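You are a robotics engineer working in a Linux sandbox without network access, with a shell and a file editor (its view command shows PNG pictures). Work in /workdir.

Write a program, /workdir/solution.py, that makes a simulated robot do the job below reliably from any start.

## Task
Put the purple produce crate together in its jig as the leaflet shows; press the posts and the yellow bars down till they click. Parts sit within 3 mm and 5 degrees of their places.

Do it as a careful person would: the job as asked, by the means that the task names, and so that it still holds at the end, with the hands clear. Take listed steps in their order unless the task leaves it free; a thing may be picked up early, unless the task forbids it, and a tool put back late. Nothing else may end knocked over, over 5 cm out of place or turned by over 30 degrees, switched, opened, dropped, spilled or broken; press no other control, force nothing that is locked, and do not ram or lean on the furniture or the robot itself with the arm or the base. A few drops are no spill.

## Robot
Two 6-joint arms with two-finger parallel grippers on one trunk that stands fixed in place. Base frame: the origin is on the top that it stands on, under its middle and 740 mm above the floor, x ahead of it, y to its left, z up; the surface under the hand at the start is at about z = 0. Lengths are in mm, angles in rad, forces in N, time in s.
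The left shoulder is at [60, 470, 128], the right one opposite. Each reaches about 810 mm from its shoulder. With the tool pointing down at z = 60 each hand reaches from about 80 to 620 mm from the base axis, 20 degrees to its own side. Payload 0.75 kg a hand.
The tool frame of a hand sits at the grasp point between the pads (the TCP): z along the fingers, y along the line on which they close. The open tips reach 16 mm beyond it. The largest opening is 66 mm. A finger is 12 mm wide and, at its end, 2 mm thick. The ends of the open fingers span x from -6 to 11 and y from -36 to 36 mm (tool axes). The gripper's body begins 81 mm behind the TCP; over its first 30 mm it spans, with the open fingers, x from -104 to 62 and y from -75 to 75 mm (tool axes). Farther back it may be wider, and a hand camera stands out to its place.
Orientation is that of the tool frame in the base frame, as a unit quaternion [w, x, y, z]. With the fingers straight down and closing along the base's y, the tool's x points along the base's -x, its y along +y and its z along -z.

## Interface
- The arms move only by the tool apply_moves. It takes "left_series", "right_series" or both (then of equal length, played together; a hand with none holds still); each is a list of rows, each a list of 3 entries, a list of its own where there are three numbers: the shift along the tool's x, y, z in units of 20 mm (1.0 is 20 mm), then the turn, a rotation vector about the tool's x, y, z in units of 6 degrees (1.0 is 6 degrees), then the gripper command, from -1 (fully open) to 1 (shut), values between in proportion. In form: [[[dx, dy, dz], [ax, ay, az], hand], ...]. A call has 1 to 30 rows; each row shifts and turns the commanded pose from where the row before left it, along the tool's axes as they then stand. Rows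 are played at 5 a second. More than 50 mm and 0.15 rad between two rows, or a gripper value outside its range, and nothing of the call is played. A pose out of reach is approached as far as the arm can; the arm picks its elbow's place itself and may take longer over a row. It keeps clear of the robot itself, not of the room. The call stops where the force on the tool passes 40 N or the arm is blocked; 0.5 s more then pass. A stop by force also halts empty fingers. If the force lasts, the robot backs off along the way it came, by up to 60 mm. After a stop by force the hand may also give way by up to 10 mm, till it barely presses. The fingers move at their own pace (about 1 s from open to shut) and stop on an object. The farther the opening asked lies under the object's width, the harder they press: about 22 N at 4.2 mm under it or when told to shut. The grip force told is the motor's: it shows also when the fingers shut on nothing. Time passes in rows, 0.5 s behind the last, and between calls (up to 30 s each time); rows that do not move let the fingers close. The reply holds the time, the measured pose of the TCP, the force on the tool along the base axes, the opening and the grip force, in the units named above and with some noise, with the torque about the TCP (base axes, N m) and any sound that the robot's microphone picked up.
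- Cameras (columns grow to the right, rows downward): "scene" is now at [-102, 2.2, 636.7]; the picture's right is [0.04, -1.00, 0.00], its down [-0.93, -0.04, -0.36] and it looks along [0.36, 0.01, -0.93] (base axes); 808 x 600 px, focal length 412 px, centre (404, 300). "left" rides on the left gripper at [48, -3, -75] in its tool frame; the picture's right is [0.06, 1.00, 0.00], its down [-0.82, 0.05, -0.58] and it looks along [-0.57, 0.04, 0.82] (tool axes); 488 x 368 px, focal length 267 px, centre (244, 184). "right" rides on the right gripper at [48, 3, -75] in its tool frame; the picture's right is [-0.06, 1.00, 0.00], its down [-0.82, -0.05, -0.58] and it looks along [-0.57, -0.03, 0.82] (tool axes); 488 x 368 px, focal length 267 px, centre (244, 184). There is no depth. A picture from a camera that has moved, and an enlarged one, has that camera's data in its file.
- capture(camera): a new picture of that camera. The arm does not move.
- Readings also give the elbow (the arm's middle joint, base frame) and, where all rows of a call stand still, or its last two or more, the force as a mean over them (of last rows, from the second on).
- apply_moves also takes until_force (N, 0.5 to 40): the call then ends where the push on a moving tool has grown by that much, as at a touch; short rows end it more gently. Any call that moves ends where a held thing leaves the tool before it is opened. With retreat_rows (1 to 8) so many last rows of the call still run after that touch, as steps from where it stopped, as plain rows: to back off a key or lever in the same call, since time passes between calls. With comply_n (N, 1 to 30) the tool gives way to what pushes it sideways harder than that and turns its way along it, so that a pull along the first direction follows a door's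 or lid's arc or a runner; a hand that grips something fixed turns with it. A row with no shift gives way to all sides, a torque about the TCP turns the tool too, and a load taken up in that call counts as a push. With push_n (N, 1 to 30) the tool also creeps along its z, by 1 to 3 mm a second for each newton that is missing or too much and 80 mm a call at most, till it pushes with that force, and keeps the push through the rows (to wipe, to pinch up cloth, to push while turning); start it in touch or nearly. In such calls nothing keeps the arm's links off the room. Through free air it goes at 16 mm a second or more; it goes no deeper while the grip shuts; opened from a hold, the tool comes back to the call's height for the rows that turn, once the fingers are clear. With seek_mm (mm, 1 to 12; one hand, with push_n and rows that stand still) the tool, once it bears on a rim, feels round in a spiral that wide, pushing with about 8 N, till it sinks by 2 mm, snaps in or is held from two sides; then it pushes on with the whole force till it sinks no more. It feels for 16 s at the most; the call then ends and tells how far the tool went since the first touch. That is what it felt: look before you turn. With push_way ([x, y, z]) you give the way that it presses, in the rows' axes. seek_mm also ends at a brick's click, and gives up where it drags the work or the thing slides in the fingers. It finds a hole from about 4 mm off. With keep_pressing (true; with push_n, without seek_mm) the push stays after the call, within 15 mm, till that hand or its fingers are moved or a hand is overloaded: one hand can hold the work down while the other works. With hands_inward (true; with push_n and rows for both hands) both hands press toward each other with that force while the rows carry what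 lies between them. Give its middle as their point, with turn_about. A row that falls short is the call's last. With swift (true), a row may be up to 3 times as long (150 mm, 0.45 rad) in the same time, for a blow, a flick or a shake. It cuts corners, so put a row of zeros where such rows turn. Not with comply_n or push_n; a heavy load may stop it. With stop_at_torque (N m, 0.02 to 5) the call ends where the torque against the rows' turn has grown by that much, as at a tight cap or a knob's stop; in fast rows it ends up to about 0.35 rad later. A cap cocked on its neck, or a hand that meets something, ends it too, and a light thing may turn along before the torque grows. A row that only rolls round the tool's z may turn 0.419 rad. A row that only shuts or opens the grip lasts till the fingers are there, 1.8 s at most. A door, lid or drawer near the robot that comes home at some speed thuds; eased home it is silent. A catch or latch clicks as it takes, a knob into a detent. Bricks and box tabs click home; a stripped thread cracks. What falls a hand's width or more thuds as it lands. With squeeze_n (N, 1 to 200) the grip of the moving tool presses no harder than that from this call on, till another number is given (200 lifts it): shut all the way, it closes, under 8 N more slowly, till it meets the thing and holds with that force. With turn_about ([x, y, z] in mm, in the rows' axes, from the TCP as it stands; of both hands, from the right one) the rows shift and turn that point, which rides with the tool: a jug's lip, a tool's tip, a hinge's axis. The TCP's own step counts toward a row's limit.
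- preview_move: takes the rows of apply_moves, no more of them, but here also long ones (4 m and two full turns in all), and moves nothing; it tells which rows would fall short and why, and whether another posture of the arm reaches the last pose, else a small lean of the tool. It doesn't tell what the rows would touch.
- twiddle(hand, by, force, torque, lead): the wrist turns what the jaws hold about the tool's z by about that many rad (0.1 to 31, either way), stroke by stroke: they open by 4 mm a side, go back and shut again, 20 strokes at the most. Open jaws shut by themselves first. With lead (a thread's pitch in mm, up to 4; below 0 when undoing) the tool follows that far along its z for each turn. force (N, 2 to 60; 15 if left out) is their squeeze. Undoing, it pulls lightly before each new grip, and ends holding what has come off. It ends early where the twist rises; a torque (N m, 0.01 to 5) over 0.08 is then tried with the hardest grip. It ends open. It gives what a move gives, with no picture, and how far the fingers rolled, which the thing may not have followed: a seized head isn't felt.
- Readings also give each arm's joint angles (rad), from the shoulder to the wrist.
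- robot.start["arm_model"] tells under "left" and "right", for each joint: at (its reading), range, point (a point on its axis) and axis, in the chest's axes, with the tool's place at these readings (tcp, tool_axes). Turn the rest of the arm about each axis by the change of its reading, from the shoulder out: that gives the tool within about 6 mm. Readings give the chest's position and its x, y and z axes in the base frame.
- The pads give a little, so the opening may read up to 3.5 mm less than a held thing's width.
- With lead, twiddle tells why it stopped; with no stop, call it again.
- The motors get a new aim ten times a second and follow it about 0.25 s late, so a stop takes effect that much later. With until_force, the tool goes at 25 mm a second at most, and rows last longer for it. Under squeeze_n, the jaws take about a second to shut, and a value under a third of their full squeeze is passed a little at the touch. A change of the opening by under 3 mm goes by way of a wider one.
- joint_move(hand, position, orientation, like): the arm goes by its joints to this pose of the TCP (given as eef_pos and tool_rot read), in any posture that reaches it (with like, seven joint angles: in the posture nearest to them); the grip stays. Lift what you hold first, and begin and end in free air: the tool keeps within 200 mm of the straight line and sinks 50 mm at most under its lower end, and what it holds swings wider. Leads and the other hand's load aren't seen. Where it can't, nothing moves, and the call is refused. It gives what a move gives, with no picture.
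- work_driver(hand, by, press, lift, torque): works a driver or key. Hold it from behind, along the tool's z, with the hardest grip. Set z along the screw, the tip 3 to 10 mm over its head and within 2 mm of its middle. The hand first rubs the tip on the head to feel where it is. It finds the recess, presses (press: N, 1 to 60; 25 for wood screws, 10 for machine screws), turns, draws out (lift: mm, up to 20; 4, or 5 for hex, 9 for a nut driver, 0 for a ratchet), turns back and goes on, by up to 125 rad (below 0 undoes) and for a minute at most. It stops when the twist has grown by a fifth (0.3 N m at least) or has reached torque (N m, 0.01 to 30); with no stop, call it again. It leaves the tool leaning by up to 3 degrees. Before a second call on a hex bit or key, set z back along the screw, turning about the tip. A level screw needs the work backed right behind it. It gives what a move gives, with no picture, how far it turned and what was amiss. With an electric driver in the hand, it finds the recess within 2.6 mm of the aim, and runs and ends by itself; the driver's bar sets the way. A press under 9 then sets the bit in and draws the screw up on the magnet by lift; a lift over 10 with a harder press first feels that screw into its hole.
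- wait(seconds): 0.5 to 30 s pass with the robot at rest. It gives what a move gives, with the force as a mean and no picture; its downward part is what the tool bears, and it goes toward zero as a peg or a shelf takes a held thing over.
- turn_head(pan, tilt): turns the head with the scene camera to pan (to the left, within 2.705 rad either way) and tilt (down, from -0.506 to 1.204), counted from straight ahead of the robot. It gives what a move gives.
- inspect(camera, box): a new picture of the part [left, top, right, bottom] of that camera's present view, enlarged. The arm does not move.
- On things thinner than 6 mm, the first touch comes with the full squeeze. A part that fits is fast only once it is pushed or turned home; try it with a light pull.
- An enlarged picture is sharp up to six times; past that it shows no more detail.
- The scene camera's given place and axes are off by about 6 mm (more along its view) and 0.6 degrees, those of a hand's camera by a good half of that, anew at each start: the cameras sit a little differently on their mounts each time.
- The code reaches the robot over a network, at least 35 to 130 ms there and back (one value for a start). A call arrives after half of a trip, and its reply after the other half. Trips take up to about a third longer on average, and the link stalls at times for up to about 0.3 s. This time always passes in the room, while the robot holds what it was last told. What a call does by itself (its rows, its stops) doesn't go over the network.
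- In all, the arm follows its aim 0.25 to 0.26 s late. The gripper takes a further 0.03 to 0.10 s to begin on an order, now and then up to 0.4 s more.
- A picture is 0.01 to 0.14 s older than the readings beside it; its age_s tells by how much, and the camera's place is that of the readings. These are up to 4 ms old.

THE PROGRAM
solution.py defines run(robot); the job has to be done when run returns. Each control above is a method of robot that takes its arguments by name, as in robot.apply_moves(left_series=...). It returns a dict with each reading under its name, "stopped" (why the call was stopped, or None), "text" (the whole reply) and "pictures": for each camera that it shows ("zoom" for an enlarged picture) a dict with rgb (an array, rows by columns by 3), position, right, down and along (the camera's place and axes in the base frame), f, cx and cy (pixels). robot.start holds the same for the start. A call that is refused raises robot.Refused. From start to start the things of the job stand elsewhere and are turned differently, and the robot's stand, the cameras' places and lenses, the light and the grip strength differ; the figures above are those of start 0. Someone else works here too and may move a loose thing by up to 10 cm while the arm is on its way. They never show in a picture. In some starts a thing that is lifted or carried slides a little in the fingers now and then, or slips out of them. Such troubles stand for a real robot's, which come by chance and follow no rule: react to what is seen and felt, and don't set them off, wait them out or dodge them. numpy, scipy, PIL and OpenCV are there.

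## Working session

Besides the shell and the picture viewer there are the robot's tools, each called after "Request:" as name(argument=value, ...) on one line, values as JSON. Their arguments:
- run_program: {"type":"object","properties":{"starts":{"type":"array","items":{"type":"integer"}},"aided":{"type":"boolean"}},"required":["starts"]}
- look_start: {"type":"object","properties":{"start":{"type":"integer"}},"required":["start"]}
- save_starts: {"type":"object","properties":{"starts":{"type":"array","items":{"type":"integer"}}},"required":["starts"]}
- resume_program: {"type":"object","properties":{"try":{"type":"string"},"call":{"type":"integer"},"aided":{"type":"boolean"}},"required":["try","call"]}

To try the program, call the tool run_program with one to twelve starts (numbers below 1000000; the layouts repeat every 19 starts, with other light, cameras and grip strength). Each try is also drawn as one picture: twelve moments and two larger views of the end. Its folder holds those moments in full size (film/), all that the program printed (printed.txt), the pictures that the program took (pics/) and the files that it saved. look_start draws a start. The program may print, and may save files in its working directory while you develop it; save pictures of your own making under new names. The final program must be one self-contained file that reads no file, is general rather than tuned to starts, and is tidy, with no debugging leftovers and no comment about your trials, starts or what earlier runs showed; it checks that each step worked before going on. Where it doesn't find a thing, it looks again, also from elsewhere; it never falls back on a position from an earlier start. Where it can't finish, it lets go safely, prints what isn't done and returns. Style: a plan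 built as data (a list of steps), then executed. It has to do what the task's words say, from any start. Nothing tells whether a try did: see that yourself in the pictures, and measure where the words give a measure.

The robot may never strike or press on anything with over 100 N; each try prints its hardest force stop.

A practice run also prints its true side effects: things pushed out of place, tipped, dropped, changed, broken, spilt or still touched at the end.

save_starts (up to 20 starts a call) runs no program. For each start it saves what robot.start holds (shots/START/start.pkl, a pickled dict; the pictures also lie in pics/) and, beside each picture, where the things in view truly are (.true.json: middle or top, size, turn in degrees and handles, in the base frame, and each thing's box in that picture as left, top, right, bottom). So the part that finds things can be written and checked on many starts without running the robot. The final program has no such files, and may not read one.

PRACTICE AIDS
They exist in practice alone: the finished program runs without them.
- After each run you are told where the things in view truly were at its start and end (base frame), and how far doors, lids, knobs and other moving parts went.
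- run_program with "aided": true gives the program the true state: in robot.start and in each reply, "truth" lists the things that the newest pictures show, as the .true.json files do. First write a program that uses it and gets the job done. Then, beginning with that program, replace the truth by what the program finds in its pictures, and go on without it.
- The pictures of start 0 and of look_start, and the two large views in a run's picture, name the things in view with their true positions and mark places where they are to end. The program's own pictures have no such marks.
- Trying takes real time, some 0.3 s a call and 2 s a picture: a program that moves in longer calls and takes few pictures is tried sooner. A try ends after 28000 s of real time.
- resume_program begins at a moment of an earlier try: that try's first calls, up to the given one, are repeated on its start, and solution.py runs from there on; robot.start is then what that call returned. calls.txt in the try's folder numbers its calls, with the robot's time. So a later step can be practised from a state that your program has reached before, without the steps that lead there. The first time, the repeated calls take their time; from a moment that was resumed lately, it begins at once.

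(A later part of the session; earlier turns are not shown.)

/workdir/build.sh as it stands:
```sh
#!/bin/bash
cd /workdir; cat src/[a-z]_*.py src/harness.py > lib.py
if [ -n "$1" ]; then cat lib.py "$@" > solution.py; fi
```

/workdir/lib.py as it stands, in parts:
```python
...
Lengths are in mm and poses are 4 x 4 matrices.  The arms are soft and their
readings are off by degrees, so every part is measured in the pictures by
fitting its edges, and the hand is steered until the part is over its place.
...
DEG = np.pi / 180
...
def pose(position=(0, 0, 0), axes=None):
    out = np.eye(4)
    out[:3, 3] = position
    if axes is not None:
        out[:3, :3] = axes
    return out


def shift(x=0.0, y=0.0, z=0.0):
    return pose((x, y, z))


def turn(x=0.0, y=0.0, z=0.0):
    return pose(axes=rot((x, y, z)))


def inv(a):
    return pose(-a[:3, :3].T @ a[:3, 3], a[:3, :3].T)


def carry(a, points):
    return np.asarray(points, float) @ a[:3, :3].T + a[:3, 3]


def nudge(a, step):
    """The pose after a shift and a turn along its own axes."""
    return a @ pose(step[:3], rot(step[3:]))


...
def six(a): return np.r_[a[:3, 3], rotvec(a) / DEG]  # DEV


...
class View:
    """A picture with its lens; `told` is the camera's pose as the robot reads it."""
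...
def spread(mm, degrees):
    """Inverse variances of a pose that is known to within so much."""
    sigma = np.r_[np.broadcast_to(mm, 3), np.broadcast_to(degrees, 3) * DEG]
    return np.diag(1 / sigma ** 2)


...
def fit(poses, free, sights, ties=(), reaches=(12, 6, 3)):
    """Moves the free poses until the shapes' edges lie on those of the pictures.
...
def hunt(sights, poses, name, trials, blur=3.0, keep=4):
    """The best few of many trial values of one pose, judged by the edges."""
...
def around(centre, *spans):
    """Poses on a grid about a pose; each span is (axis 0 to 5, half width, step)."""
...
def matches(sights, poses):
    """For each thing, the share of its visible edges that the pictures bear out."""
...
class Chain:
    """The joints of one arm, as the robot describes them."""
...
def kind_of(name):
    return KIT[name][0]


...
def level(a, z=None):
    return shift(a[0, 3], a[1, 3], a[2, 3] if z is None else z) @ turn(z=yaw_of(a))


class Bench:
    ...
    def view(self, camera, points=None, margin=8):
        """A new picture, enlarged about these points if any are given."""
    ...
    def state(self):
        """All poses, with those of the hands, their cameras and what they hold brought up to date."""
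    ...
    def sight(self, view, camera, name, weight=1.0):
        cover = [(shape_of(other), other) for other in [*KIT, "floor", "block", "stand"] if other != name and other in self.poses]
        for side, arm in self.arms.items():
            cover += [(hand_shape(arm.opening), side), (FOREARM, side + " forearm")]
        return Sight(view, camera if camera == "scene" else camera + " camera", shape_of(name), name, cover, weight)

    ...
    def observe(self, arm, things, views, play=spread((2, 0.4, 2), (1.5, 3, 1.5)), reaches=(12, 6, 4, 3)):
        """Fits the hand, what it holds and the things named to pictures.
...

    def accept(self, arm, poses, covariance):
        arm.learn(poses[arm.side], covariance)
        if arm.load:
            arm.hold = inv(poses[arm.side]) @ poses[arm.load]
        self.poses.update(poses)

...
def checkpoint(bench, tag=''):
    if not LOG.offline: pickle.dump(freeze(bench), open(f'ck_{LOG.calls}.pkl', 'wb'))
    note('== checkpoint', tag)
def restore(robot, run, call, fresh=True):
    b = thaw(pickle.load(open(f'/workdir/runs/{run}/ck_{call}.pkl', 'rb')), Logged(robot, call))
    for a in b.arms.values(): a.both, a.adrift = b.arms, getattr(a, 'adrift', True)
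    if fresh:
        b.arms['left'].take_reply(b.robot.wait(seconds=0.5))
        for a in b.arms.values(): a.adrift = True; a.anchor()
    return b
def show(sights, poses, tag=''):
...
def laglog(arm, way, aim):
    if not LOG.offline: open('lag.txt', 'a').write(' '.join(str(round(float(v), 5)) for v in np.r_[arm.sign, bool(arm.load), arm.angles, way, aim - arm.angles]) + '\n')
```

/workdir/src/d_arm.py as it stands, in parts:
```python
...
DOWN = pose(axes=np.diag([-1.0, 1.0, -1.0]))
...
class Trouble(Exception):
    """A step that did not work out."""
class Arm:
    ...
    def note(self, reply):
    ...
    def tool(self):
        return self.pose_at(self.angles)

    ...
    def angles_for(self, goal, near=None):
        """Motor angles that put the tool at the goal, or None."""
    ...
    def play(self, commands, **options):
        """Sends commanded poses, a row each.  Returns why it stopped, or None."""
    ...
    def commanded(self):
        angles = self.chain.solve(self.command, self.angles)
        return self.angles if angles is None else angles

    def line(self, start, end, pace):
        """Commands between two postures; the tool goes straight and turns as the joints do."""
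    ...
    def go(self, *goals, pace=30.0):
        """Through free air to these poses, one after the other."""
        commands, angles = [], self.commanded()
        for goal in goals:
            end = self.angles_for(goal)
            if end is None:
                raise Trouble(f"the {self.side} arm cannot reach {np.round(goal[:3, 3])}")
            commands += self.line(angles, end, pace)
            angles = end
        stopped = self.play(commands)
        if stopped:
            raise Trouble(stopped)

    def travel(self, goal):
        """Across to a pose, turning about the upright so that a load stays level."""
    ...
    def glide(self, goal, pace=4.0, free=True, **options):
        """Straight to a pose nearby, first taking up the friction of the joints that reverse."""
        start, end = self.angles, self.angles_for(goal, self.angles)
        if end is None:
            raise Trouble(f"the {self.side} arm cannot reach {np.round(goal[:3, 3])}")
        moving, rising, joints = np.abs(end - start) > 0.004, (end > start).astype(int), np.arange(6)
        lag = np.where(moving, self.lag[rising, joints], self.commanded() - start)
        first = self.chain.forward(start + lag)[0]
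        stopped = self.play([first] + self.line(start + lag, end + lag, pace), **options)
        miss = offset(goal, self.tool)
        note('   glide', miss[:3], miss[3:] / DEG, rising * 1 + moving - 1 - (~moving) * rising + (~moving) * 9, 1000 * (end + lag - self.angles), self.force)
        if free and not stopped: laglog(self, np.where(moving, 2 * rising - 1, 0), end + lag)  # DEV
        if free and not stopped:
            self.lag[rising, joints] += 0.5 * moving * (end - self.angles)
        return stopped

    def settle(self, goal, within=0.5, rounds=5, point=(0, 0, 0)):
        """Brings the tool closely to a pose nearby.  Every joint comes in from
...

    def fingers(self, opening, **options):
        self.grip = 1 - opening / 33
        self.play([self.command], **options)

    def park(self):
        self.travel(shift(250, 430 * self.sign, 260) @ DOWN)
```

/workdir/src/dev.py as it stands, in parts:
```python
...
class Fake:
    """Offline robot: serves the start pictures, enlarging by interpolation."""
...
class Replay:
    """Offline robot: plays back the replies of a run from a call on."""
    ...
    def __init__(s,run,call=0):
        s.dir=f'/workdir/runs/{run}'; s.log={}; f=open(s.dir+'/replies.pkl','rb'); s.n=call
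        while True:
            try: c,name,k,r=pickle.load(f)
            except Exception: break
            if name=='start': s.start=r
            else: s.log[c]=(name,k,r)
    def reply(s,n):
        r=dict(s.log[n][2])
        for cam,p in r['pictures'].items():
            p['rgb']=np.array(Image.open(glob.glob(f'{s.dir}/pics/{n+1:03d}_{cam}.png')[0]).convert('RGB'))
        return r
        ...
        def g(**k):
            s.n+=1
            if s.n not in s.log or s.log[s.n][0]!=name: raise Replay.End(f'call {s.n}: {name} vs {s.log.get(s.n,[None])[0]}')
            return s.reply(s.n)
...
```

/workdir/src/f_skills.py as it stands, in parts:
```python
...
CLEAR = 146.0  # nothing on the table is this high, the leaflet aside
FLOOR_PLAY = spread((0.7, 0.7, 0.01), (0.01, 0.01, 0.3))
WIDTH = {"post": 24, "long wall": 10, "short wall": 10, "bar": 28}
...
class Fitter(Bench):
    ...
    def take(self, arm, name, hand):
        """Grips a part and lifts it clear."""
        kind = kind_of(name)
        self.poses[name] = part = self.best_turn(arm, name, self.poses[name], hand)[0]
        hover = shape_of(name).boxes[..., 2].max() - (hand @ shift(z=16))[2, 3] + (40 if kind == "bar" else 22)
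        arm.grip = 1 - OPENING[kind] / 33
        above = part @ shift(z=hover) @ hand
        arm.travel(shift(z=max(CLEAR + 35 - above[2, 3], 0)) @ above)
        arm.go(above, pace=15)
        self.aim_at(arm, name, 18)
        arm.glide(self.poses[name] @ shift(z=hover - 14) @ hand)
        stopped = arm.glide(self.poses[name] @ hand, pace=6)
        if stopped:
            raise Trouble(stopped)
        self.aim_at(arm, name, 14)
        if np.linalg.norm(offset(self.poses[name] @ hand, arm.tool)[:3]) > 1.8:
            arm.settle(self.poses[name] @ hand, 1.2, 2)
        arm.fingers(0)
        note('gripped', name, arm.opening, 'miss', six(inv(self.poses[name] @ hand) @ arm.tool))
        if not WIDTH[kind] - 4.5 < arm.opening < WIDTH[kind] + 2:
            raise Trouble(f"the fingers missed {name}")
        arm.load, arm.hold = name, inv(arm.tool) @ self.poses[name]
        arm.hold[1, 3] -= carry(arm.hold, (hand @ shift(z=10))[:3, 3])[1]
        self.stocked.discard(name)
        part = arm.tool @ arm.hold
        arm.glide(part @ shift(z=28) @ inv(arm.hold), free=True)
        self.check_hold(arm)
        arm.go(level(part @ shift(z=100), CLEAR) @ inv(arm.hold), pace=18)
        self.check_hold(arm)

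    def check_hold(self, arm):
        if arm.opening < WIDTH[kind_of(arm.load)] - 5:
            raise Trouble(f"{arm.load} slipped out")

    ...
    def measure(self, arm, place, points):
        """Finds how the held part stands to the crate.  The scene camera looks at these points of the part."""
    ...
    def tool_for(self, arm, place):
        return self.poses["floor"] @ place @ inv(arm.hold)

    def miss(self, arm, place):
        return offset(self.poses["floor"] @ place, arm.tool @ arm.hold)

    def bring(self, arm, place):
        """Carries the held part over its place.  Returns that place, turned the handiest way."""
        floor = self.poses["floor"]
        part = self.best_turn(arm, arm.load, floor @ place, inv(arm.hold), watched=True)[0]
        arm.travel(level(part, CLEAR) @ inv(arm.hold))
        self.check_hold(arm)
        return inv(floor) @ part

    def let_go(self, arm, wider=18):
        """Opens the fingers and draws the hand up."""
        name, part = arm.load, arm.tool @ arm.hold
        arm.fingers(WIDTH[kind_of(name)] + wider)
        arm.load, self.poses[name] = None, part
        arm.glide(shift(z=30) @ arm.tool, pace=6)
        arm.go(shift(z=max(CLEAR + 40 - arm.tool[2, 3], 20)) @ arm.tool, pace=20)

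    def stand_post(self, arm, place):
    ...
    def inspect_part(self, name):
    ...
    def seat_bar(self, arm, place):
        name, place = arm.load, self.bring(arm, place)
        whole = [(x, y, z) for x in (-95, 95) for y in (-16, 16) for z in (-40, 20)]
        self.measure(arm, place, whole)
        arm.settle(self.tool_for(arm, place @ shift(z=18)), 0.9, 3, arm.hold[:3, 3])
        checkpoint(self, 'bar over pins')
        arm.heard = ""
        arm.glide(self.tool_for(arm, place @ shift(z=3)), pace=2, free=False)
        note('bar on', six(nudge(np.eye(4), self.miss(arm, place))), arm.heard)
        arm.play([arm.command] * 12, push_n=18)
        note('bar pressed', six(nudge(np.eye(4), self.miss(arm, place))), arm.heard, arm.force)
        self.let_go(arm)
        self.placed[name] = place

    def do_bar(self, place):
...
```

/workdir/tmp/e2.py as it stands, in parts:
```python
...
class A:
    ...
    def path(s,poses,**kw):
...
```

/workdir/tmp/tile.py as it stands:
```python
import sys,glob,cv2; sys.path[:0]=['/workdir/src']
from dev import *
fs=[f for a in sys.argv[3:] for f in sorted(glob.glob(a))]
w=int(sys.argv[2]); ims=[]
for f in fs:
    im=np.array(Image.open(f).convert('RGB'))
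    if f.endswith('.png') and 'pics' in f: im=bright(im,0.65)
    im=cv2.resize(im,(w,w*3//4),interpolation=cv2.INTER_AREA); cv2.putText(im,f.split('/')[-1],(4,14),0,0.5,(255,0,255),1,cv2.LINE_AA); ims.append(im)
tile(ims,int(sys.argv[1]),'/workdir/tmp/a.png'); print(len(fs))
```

```bash
cd /workdir; wc -l runs/*/lag.txt; cat > tmp/l1.py <<'E'
import sys; sys.path[:0]=['/workdir','/workdir/src']
from lib import *
import dev, pickle
st=dev.Fake(0).start
ch={s:Chain(st['arm_model'][s],pose(st['chest position'],np.array(st['chest axes']).T)) for s in ('left','right')}
print(ch['left'].points, ch['left'].axes, ch['left'].limits, ch['left'].at)
import glob
for f in sorted(glob.glob('/workdir/runs/*/lag.txt')):
    d=np.loadtxt(f,ndmin=2)
    for sg in (1,-1):
        e=d[d[:,0]==sg]
        if len(e)<8: continue
        print(f,sg,len(e))
        for j in range(6):
            out=[]
            for w in (-1,1):
                v=1000*e[e[:,8+j]==w,14+j]
                out.append(f'{len(v):3d} {np.median(v) if len(v) else 0:6.1f} +-{v.std() if len(v) else 0:4.1f}')
            print('   ',j,' | '.join(out))
E
python3 tmp/l1.py
```

```text
  39 runs/010_start0/lag.txt
   5 runs/011_start0/lag.txt
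  19 runs/012_start0/lag.txt
  63 total
[[ 60.  470.   79.9]
 [ 60.  470.  127.9]
 [151.4 413.8 414.3]
 [321.8 309.  415.2]
 [407.  256.6 415.6]
 [405.  258.  310.9]] [[ 0.    0.   -1.  ]
 [ 0.52  0.85  0.  ]
 [ 0.52  0.85  0.  ]
 [-0.85  0.52 -0.  ]
 [ 0.52  0.85  0.  ]
 [ 0.02 -0.01  1.  ]] [[-3.05  3.05]
 [-1.82  1.22]
 [ 0.03  3.11]
 [-3.05  3.05]
 [-1.83  2.2 ]
 [-3.05  3.05]] [ 0.55  0.16  1.4  -0.    1.6   0.55]
/workdir/runs/010_start0/lag.txt 1 33
    0   5   -6.4 +- 4.4 |  20    6.4 +- 4.7
    1  11  -17.4 +- 9.8 |  22    5.0 +- 3.5
    2   8  -15.6 +-10.5 |  25    1.5 +- 8.1
    3  11  -17.2 +- 5.0 |  16  -11.0 +- 6.2
    4  25    0.3 +- 4.1 |   8    6.4 +- 5.9
    5  12   -3.7 +- 9.4 |  14    3.2 +- 7.9
/workdir/runs/012_start0/lag.txt -1 12
    0   1   -2.5 +- 0.0 |   6    5.0 +- 2.6
    1   3  -20.1 +- 3.0 |   9   -0.9 +- 3.9
    2   3  -13.0 +- 3.1 |   9   -0.4 +- 3.8
    3   3   -1.7 +- 0.4 |   4    0.4 +- 3.1
    4   9   -2.3 +- 5.0 |   3    0.3 +- 5.7
    5   1   -9.1 +- 0.0 |   7    7.2 +- 4.8
```

```bash
cd /workdir; cp -r src /workdir/tmp/src_v1; python3 - <<'E'
import re
p='src/d_arm.py'; s=open(p).read()
s=s.replace('''        """Through free air to these poses, one after the other."""
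        commands, angles = [], self.commanded()
        for goal in goals:
            end = self.angles_for(goal)
            if end is None:
                raise Trouble(f"the {self.side} arm cannot reach {np.round(goal[:3, 3])}")
            commands += self.line(angles, end, pace)
            angles = end
        stopped = self.play(commands)
''','''        """Through free air to these poses, one after the other, rather above them than below."""
        commands, angles = [], self.commanded()
        lag = np.where([0, 1, 1, 0, 0, 0], self.lag[0], self.lag.mean(0))
        for goal in goals:
            end = self.angles_for(goal)
            if end is None:
                raise Trouble(f"the {self.side} arm cannot reach {np.round(goal[:3, 3])}")
            commands += self.line(angles, end + lag, pace)
            before, angles = angles, end + lag
        stopped = self.play(commands)
        if not stopped: laglog(self, 2 * np.sign(angles - before) * (np.abs(angles - before) > 0.06), angles); note('   go', (self.tool - goals[-1])[:3, 3])  # DEV
''')
s=s.replace('''    def fingers(self''','''    def relax(self):
        """Takes a push off: the command goes back to where the arm is."""
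        self.play(self.line(self.commanded(), self.angles + self.lag.mean(0), 4.0))

    def rise(self, height):
        """Straight up, till the readings show the tool at this height."""
        for _ in range(4):
            lack = height - self.tool[2, 3]
            if lack < 3:
                return
            self.play([shift(z=z) @ self.command for z in np.linspace(0, lack + 3, int(lack / 15) + 3)[1:]])
        raise Trouble(f"the {self.side} hand does not come up")

    def fingers(self''')
s=s.replace('''            self.lag[rising, joints] += 0.5 * moving * (end - self.angles)
''','''            self.lag[rising, joints] += 0.5 * moving * np.clip(end - self.angles, -0.015, 0.015)
''')
open(p,'w').write(s)
p='src/f_skills.py'; s=open(p).read()
s=s.replace('''        arm.go(level(part @ shift(z=100), CLEAR) @ inv(arm.hold), pace=18)
        self.check_hold(arm)
''','''        arm.go(level(part @ shift(z=100), CARRY[kind]) @ inv(arm.hold), pace=18)
        self.check_hold(arm)
        poses, covariance, match = self.observe(arm, {}, [(arm.side, self.view(arm.side))])
        note('lifted', name, match, arm.opening, 'hold', six(inv(arm.hold) @ inv(poses[arm.side]) @ poses[name]))
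''')
s=s.replace('''FLOOR_PLAY =''','''CARRY = {"post": 152, "long wall": 146, "short wall": 146, "bar": 170}
FLOOR_PLAY =''')
s=s.replace('''        arm.travel(level(part, CLEAR) @ inv(arm.hold))''','''        arm.travel(level(part, CARRY[kind_of(arm.load)]) @ inv(arm.hold))''')
s=s.replace('''        arm.glide(shift(z=30) @ arm.tool, pace=6)
        arm.go(shift(z=max(CLEAR + 40 - arm.tool[2, 3], 20)) @ arm.tool, pace=20)
''','''        arm.glide(shift(z=30) @ arm.tool, pace=6)
        arm.rise(CLEAR + 40)
''')
s=s.replace('''        self.measure(arm, place, whole)
        arm.settle(self.tool_for(arm, place @ shift(z=18)), 0.9, 3, arm.hold[:3, 3])''','''        arm.go(self.tool_for(arm, place @ shift(z=28)))
        self.measure(arm, place, whole)
        arm.settle(self.tool_for(arm, place @ shift(z=19)), 0.9, 3, arm.hold[:3, 3])''')
s=s.replace('''        arm.play([arm.command] * 12, push_n=18)
        note('bar pressed', six(nudge(np.eye(4), self.miss(arm, place))), arm.heard, arm.force)
''','''        for beyond in (6, 10, 14):
            arm.glide(self.tool_for(arm, place @ shift(z=-beyond)), pace=2, free=False)
            note('bar pressed', six(nudge(np.eye(4), self.miss(arm, place))), arm.heard, arm.force)
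            if "snap" in arm.heard:
                break
        arm.relax()
''')
open(p,'w').write(s)
E
cat > tmp/e9.py <<'E'
def run(robot):
    b=restore(robot,'010_start0',326)
    for a in b.arms.values(): a.lag=np.array([[-3, -20, -12, -1, -5, -5], [3, -4, -1, 1, 5, 5]]) / 1000
    try:
        for y in (115,-115):
            b.do_bar(shift(0,y,94)); checkpoint(b)
        for y,side in ((115,'left'),(-115,'right')):
            a=b.arms[side]; a.grip=1
            for x in (58,-58):
                t=b.poses['floor']@shift(x,y,94+12)@turn(z=-a.sign*np.pi/2)@DOWN@shift(z=-16)
                a.travel(shift(z=40)@t); a.glide(shift(z=8)@t); a.heard=''
                a.glide(shift(z=-12)@t,free=False); note('end press',side,x,a.heard,a.force,six(inv(t)@a.tool)); a.relax(); a.rise(190)
            a.park()
        for n in ('bar 1','bar 2'): b.inspect_part(n)
    except Trouble as t: print(t); note('TROUBLE',t)
E
./build.sh tmp/e9.py
```

```text
(no output)
```

Request:
resume_program(try="010_start0", call=326)

```text
start 0: the program ran to its end; ended at 689 s after 72 calls; force stops 0; side effects: kd bar is still touched; picture: runs/013_start0/film.png
truly, at the start (base frame, mm): long crate wall middle [215.0, 388.0, 55.0], turned 13.0 degrees; long crate wall middle [224.0, 345.0, 55.0], turned 13.0 degrees; short crate wall middle [234.0, 302.0, 55.0], turned 13.0 degrees; short crate wall middle [243.0, 259.0, 55.0], turned 13.0 degrees; corner post middle [258.0, -189.0, 67.0], turned -76.0 degrees; corner post middle [319.0, -175.0, 67.0], turned -76.0 degrees; corner post middle [273.0, -250.0, 67.0], turned -76.0 degrees; corner post middle [333.0, -235.0, 67.0], turned -76.0 degrees; stacking bar middle [22.0, -153.0, 10.0],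 turned -15.0 degrees; stacking bar middle [122.0, -308.0, 10.0], turned 13.0 degrees; leaflet middle [507.0, 56.0, 133.0], turned -86.0 degrees; wall stand middle [229.0, 326.0, 15.0], turned -77.0 degrees; post block middle [296.0, -212.0, 10.0], turned -76.0 degrees; crate floor middle [199.0, 0.0, 14.0], turned -90.0 degrees
truly, at the end (base frame, mm): long crate wall middle [274.0, 0.0, 71.0], turned 90.0 degrees; long crate wall middle [124.0, 1.0, 71.0], turned -90.0 degrees; short crate wall middle [198.0, -114.0, 71.0], turned 0.0 degrees; short crate wall middle [198.0, 115.0, 71.0], turned 0.0 degrees; corner post middle [124.0, 116.0, 71.0], turned 0.0 degrees; corner post middle [274.0, 115.0, 71.0], turned -91.0 degrees; corner post middle [273.0, -115.0, 71.0], turned -90.0 degrees; corner post middle [123.0, -114.0, 71.0], turned 179.0 degrees; stacking bar middle [199.0, 116.0, 129.0], turned -90.0 degrees; stacking bar middle [201.0, -121.0, 162.0], turned -81.0 degrees; crate floor middle [199.0, 1.0, 14.0], turned -90.0 degrees; post block middle [295.0, -212.0, 10.0], turned -76.0 degrees; wall stand middle [230.0, 321.0, 15.0], turned -77.0 degrees; leaflet middle [507.0, 56.0, 133.0], turned -86.0 degrees
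bar 2 is not seen in the hand
```

```bash
cd /workdir; cat runs/013_start0/log.txt | cut -c1-230 | sed -n '20,200p'; python3 tmp/tile.py 3 600 'runs/013_start0/show/038*' 'runs/013_start0/show/039*'
```

```text
[350 615s]    glide [ 1.19 -0.28  5.37] [0.46 0.56 0.04] [8 0 0 8 1 8] [  4.03 -29.89 -19.69  -1.81   6.99   6.14] [ 0.9 -1.2 -2.7]
[352 620s]    go [-1.15  0.86  4.86]
[353 620s] resting 0.81 [-0.63 -0.4  -0.   -0.    0.01  0.14]
[353 620s] choose bar 1 [(0, 0), (0, 15), (0, -15), (15, 0), (15, 15), (15, -15), (-15, 0), (-15, 15), (-15, -15)] [0.16, 0.4, 0.35, 0.51, 0.76, 0.71, 0.46, 0.77, 0.72]
[354 625s]    go [0.37 4.84 5.1 ]
[355 626s]    go [0.55 4.03 5.39]
[356 626s] aim_at bar 1 {'bar 1': 0.8} tool [ 0.06  0.08  0.03 -0.02  0.02 -0.05] part [ 0.01 -0.02  0.   -0.01 -0.01 -0.2 ]
[357 628s]    glide [-2.12  0.22  2.15] [ 0.   -0.11 -0.02] [1 1 1 8 0 1] [ 6.52 -5.   -6.49 -0.27  2.14  8.22] [ 0.7 -0.4  3.2]
[358 630s]    glide [-1.14 -0.61  1.8 ] [-0.23  0.12 -0.02] [8 1 1 8 0 8] [  8.7  -12.18   2.78  -1.07  -4.7   10.16] [ 0.6 -1.4  2.5]
[359 630s] aim_at bar 1 {'bar 1': 0.81} tool [ 0.02  0.43 -0.25 -0.01  0.    0.03] part [ 0.   -0.09 -0.01  0.01 -0.    0.1 ]
[360 632s]    settle [-0.36  2.11  4.49] [-0.66 -0.01  0.15] [1 1 1 1 0 1] [  5.29 -11.44 -10.45   4.63  -1.01   9.35]
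[361 634s]    settle [ 0.16  0.48 -1.21] [ 0.15 -0.09  0.11] [1 1 1 1 0 1] [  4.83  -5.92 -10.89   4.19   0.1   10.15]
[362 636s] gripped bar 1 27.1 miss [ 0.49 -0.21 -0.88  0.37  0.04  0.01]
[363 638s]    glide [1.1  2.71 7.24] [-1.27  0.37 -0.25] [8 0 0 8 1 8] [  4.44 -27.74 -23.69   1.3    1.28   4.04] [-0.2  2.6 -3.6]
[364 639s]    go [-0.23 -0.08  0.9 ]
[365 639s] lifted bar 1 {'bar 1': 0.79} 27.1 hold [ 0.46  0.02 -0.49  0.02 -0.16  0.02]
[366 641s]    go [ 0.34 -4.29  3.51]
[367 642s]    go [-0.25 -2.58  6.66]
[369 642s] measure bar 1 {'floor': 0.83, 'post 1': 0.53, 'post 2': 0.88, 'post 3': 0.0, 'post 4': 0.0, 'long wall 2': 0.78, 'long wall 1': 0.84, 'short wall 2': 0.84, 'short wall 1': 0.0, 'bar 1': 0.83} 
      at [ 0.37 -2.43 34.04 -0.84 -1.04  0.02] hold [ 0.38  0.01 -0.76  0.31 -0.5  -0.02] tool [-0.01  0.49 -0.14  0.25 -0.12  0.03] floor [ 0.   -0.07  0.02]
[370 645s]    settle [-0.99 -2.13 -1.54] [ 0.78 -0.2  -0.3 ] [1 1 1 1 0 1] [ 6.42 -4.76 -8.45  1.71  8.97  5.99]
[371 647s]    settle [-0.36  0.91  0.2 ] [-0.04 -0.13  0.04] [1 1 1 1 0 1] [  6.48  -3.53 -12.27   4.68   7.68   7.63]
[372 649s]    settle [ 0.39 -0.64 -2.69] [ 0.06  0.21 -0.13] [1 1 1 1 0 1] [ 6.94 -4.47 -1.62 -0.34 -2.65  6.36]
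[372 649s] == checkpoint bar over pins
[373 652s]    glide [ 0.31 -0.78 -1.02] [-0.14  0.14 -0.01] [8 1 1 8 0 8] [ 6.04 -7.57  0.5  -1.56 -4.56  5.55] [0.5 0.1 2.5]
[373 652s] bar on [-0.35 -0.72  4.03  0.14  0.14  0.  ]  
[374 654s]    said heard: snap
[374 654s]    glide [ 0.13 -0.04 -6.76] [ 0.15 -0.52  0.08] [8 1 1 8 0 8] [  2.03   5.56   3.41   6.29 -11.41   0.29] [-0.6  1.8 15.2]
[374 654s] bar pressed [ 0.13 -0.02  0.77 -0.15 -0.52 -0.07]  snap  [-0.6  1.8 15.2]
[377 658s]    glide [-0.08  0.43  1.77] [ 0.1  -0.19 -0.27] [8 0 0 8 1 8] [  1.6  -21.84 -26.41   2.03  12.68  -3.92] [-0.1  0.8 -3.3]
[379 662s]    go [-1.81 -1.51  3.17]
[380 662s] inspect bar 1 {'floor': 0.88, 'post 1': 0.9, 'post 2': 0.92, 'post 3': 0.0, 'post 4': 0.0, 'long wall 2': 0.78, 'long wall 1': 0.82, 'short wall 2': 0.67, 'short wall 1': 0.0, 'bar 1': 0.9} [ 0.43  0.42  0.25  1.56 -0.0
[380 662s] == checkpoint 
[382 662s] find_bar 0.68 [ 119.66 -309.12   -0.      0.     -0.01  102.98]
[382 662s] choose bar 2 [(0, 0), (0, 15), (0, -15), (15, 0), (15, 15), (15, -15), (-15, 0), (-15, 15), (-15, -15)] [1.04, 0.32, 2.04, 0.79, 0.68, 2.27, 1.63, 0.69, 2.6]
[383 668s]    go [1.05 0.99 7.4 ]
[384 670s]    go [1.27 5.44 8.56]
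[385 670s] aim_at bar 2 {'bar 2': 0.83} tool [ 0.72  0.39 -0.19 -0.05  0.08  0.01] part [ 0.12 -0.08 -0.01  0.03  0.03  0.06]
[386 672s]    glide [-1.78 -1.17 -2.83] [ 0.21 -0.43 -0.16] [8 1 1 0 0 1] [ 1.16 -6.78  0.95 -1.19  0.47 10.24] [0.2 0.3 2.6]
[387 674s]    glide [-2.25 -1.19 -1.81] [ 0.19 -0.28  0.05] [8 1 1 0 0 1] [-0.19 -8.87  4.55 -0.44  0.44  6.66] [0.4 0.6 2.6]
[388 674s] aim_at bar 2 {'bar 2': 0.82} tool [ 0.12 -0.45 -0.28  0.07 -0.01  0.03] part [ 0.01  0.08 -0.01  0.12  0.03  0.06]
[389 677s]    settle [-1.04 -0.76 -0.36] [ 0.04 -0.34  0.11] [1 1 1 0 0 1] [ 7.28 -7.93  1.96 -2.03  5.36  8.9 ]
[390 679s]    settle [0.3  0.07 0.2 ] [-0.   -0.02  0.18] [1 1 1 0 0 1] [ 7.15 -7.3   0.18 -1.63  5.01  5.86]
[391 680s] gripped bar 2 27.1 miss [ 0.49  0.23  0.56 -0.09  0.05  0.17]
[392 682s]    glide [-2.84 -0.27 -1.29] [ 0.34 -0.81 -0.18] [8 0 0 1 1 0] [  3.43 -22.76 -14.15   2.6   14.61  -4.79] [ 0.2 -0.6 -7.4]
[393 684s]    go [-0.01 -2.24 -0.56]
[394 684s] lifted bar 2 {'bar 2': 0.23} 27.7 hold [ 0.39  0.26 -0.48 -1.21 -0.6  -0.81]
[395 689s]    go [-2.51 -6.81  2.59]
[396 689s]    go [ 4.73 -5.89  8.43]
[398 689s] measure bar 2 {'floor': 0.8, 'post 1': 0.0, 'post 2': 0.0, 'post 3': 0.73, 'post 4': 0.86, 'long wall 2': 0.78, 'long wall 1': 0.84, 'short wall 2': 0.0, 'short wall 1': 0.71, 'bar 1': 0.0, 'bar 2': 0.27} 
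      at [ 6.86 -5.48 36.59 -0.13 -0.59  1.86] hold [ 0.79 -0.07  0.2  -0.12  0.45  0.81] tool [-0.07  0.39 -0.02 -0.05  0.02 -0.16] floor [-0.32 -0.12 -0.31]
[398 689s] TROUBLE bar 2 is not seen in the hand
6
```

View /workdir/tmp/a.png

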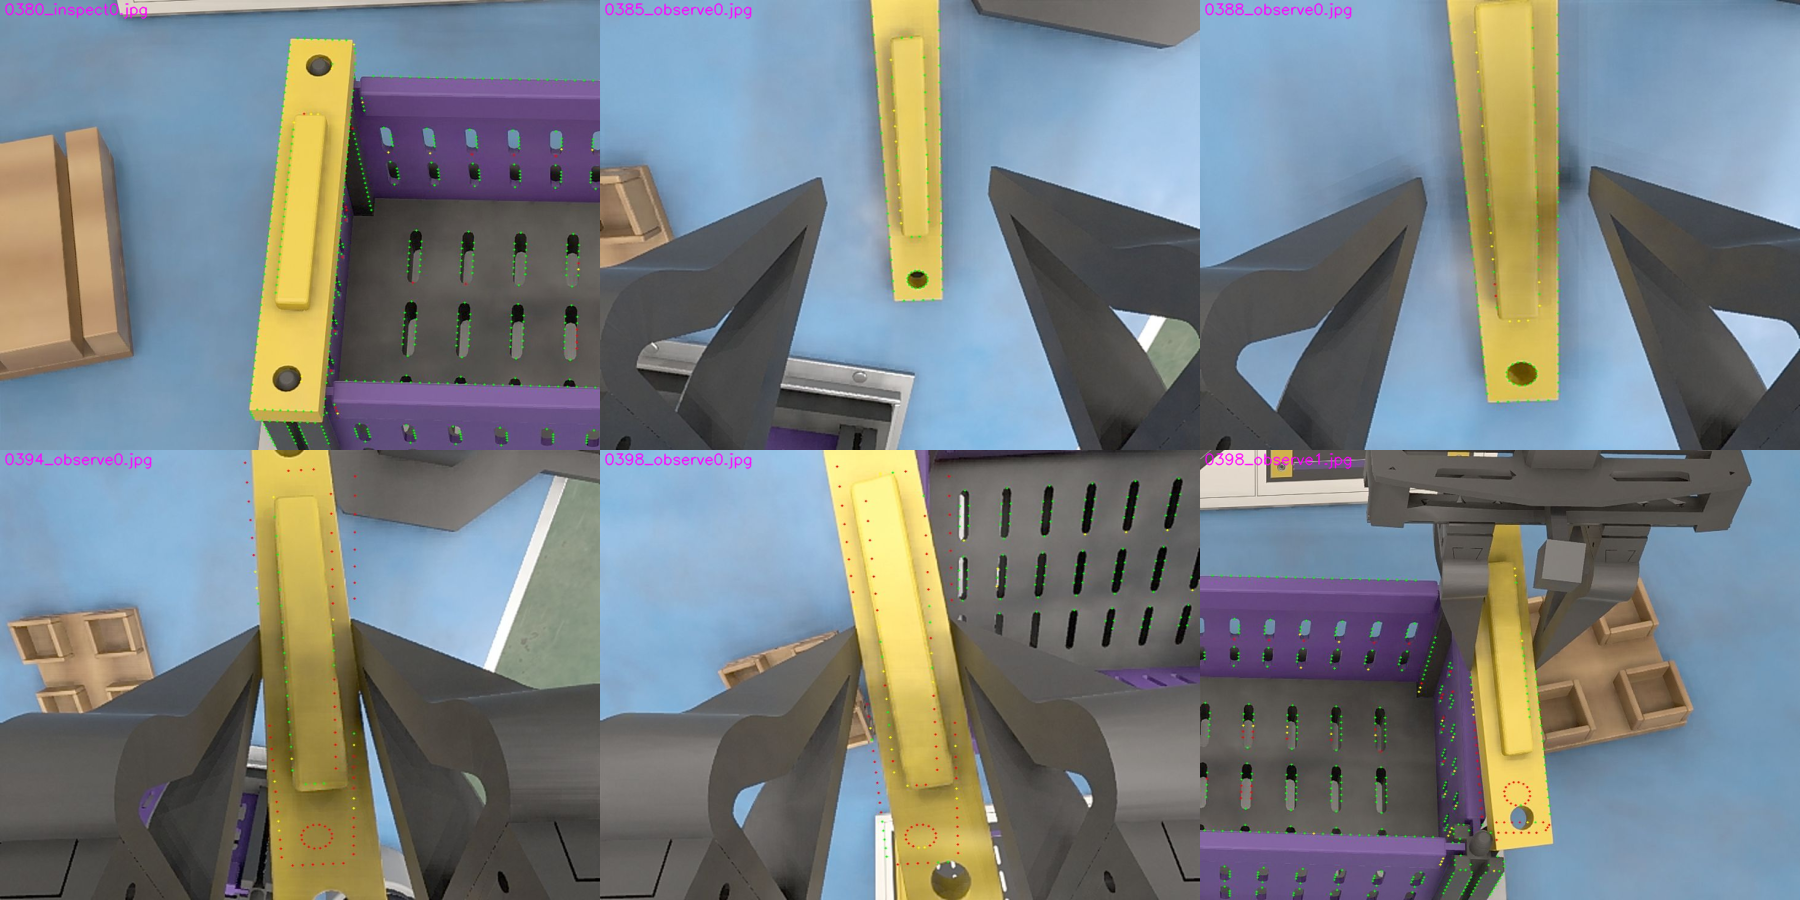

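```bash
cd /workdir; python3 - <<'E'
p='src/e_eyes.py'; s=open(p).read()
s=s.replace('''    def accept(self, arm, poses, covariance):''','''    def find_load(self, arm, views):
        """Searches for a part that has slid or swung in the fingers."""
        name, poses = arm.load, self.state()
        sights = [self.sight(view, camera, name) for camera, view in views]
        pinch = pose(carry(arm.tool, (0, 0, 12)), poses[name][:3, :3])
        twist = 8 * DEG if kind_of(name) == "bar" else 0
        trials = around(shift(z=-10) @ pinch, (0, 10, 2), (2, 15, 1.5), (4, 24 * DEG, 1.5 * DEG), (5, twist, 4 * DEG))
        slack = spread((4, 1, 4), (3, 4, 3))
        fits = [fit({**poses, name: t}, [name], sights, [(None, name, t, slack)])[0]
                for t in hunt(sights, poses, name, trials @ inv(pinch) @ poses[name], 5)]
        best = max(fits, key=lambda found: matches(sights, found)[name])
        note('find_load', name, [matches(sights, f)[name] for f in fits], six(inv(poses[name]) @ best[name])); show(sights, best, 'load')
        if matches(sights, best)[name] < 0.5:
            return False
        arm.hold = inv(arm.tool) @ best[name]
        return True

    def accept(self, arm, poses, covariance):''')
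open(p,'w').write(s)
E
cat > tmp/t12.py <<'E'
import sys,time; sys.path[:0]=['/workdir','/workdir/src']
from lib import *
import dev
r=dev.Replay('013_start0',380); b=restore(r,'013_start0',380,False)
try: b.do_bar(shift(0,-115,94))
except Trouble as t: print(t)
R=b.arms['right']
views=[('right',View(r.reply(397)['pictures']['right'])),('scene',View(r.reply(398)['pictures']['zoom']))]
t=time.time(); h=R.hold.copy(); print(b.find_load(R,views), time.time()-t, six(inv(R.hold)@shift(z=16)), six(inv(h)@shift(z=16)))
R.hold=h;  print(b.find_load(R,views[:1]), time.time()-t, six(inv(R.hold)@shift(z=16)))
E
./build.sh; rm -rf tmp/show; python3 tmp/t12.py 2>&1 | tail -6 | cut -c1-250;  python3 tmp/tile.py 2 700 'tmp/show/*load*'
```

```text
    return s.reply(s.n)
           ~~~~~~~^^^^^
  File "/workdir/src/dev.py", line 60, in reply
    p['rgb']=np.array(Image.open(glob.glob(f'{s.dir}/pics/{n+1:03d}_{cam}.png')[0]).convert('RGB'))
                                 ~~~~~~~~~~~~~~~~~~~~~~~~~~~~~~~~~~~~~~~~~~~~~~^^^
IndexError: list index out of rangeTraceback (most recent call last):
  File "/workdir/tmp/tile.py", line 9, in <module>
    tile(ims,int(sys.argv[1]),'/workdir/tmp/a.png'); print(len(fs))
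    ~~~~^^^^^^^^^^^^^^^^^^^^^^^^^^^^^^^^^^^^^^^^^^^
  File "/workdir/src/dev.py", line 16, in tile
    h=max(i.shape[0] for i in ims); w=max(i.shape[1] for i in ims)
ValueError: max() iterable argument is empty
```

View /workdir/tmp/a.png

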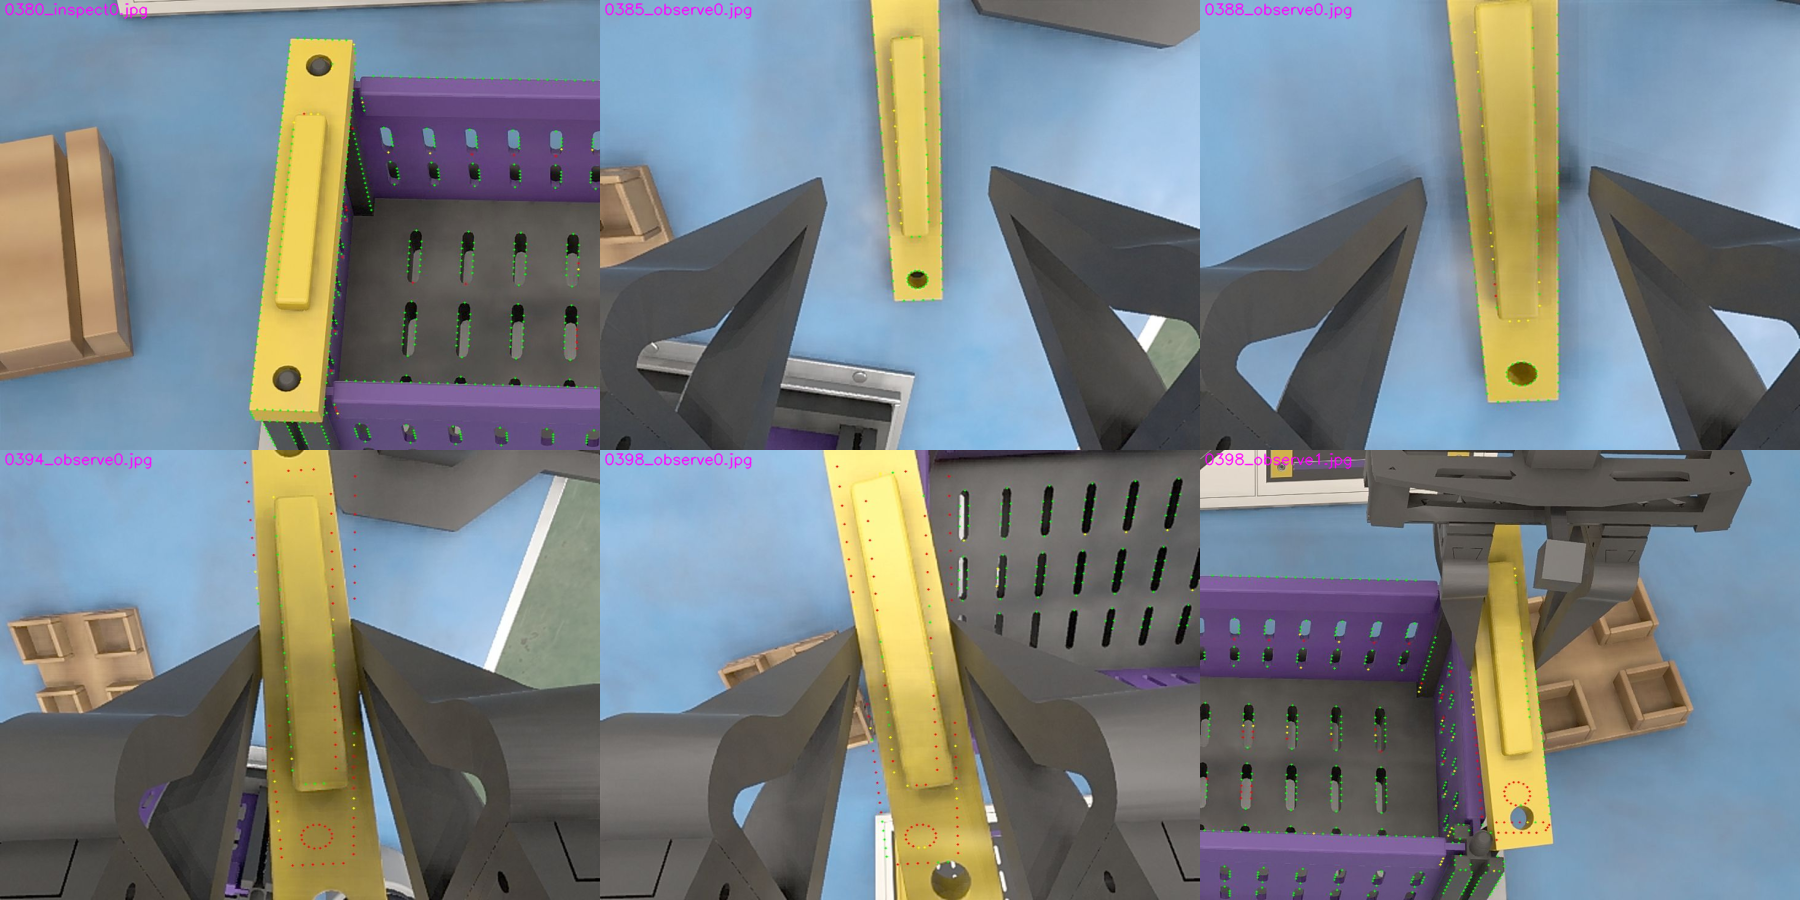

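```bash
cd /workdir; ls runs/013_start0/pics | grep png | tail -8; python3 - <<'E'
p='src/dev.py'; s=open(p).read()
s=s.replace("if name=='start': s.start=r","if name=='start': s.start=r; s.first=c")
s=s.replace("""            p['rgb']=np.array(Image.open(glob.glob(f'{s.dir}/pics/{n+1:03d}_{cam}.png')[0]).convert('RGB'))""","""            g=[f for k in (n+1,n,n-s.first+1,n-s.first) for f in glob.glob(f'{s.dir}/pics/{k:03d}_{cam}.png')]
            p['rgb']=np.array(Image.open(g[0]).convert('RGB'))""")
open(p,'w').write(s)
E
python3 tmp/t12.py 2>&1 | tail -6 | cut -c1-250; 
```

```text
430_zoom.png
431_scene.png
432_zoom.png
435_right.png
438_right.png
444_right.png
447_right.png
448_zoom.png
    return s.reply(s.n)
           ~~~~~~~^^^^^
  File "/workdir/src/dev.py", line 61, in reply
    p['rgb']=np.array(Image.open(g[0]).convert('RGB'))
                                 ~^^^
IndexError: list index out of range
```

```bash
cd /workdir; python3 - <<'E'
p='src/dev.py'; s=open(p).read()
s=s.replace("""            g=[f for k in (n+1,n,n-s.first+1,n-s.first) for f in glob.glob(f'{s.dir}/pics/{k:03d}_{cam}.png')]
""","""            last=max(int(f.split('/')[-1].split('_')[0]) for f in glob.glob(f'{s.dir}/pics/*.png'))-max(c for c,v in s.log.items() if v[2]['pictures'])
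            g=glob.glob(f'{s.dir}/pics/{n+last:03d}_{cam}.png')
""")
open(p,'w').write(s)
E
python3 tmp/t12.py 2>&1 | tail -6 | cut -c1-250; python3 tmp/tile.py 3 600 'tmp/show/*load*'
```

```text
      at [ 6.86 -5.48 36.59 -0.13 -0.59  1.86] hold [ 0.79 -0.07  0.2  -0.12  0.45  0.81] tool [-0.07  0.39 -0.02 -0.05  0.02 -0.16] floor [-0.32 -0.12 -0.31]
bar 2 is not seen in the hand
[398 689s] find_load bar 2 [0.73, 0.73, 0.69, 0.73] [  0.93  -0.17  -1.35   0.89 -22.3    7.99]
True 1.5716009140014648 [   0.28    0.35    4.69  -10.73 -142.31   -0.26] [  -0.64    0.01    3.09   -0.26 -164.94   -0.1 ]
[398 689s] find_load bar 2 [0.77, 0.72, 0.77, 0.61] [  1.67  -0.31  -1.43   0.01 -22.17   7.72]
True 2.2144291400909424 [  -0.37    0.51    5.04  -10.24 -142.46   -1.35]
2
```

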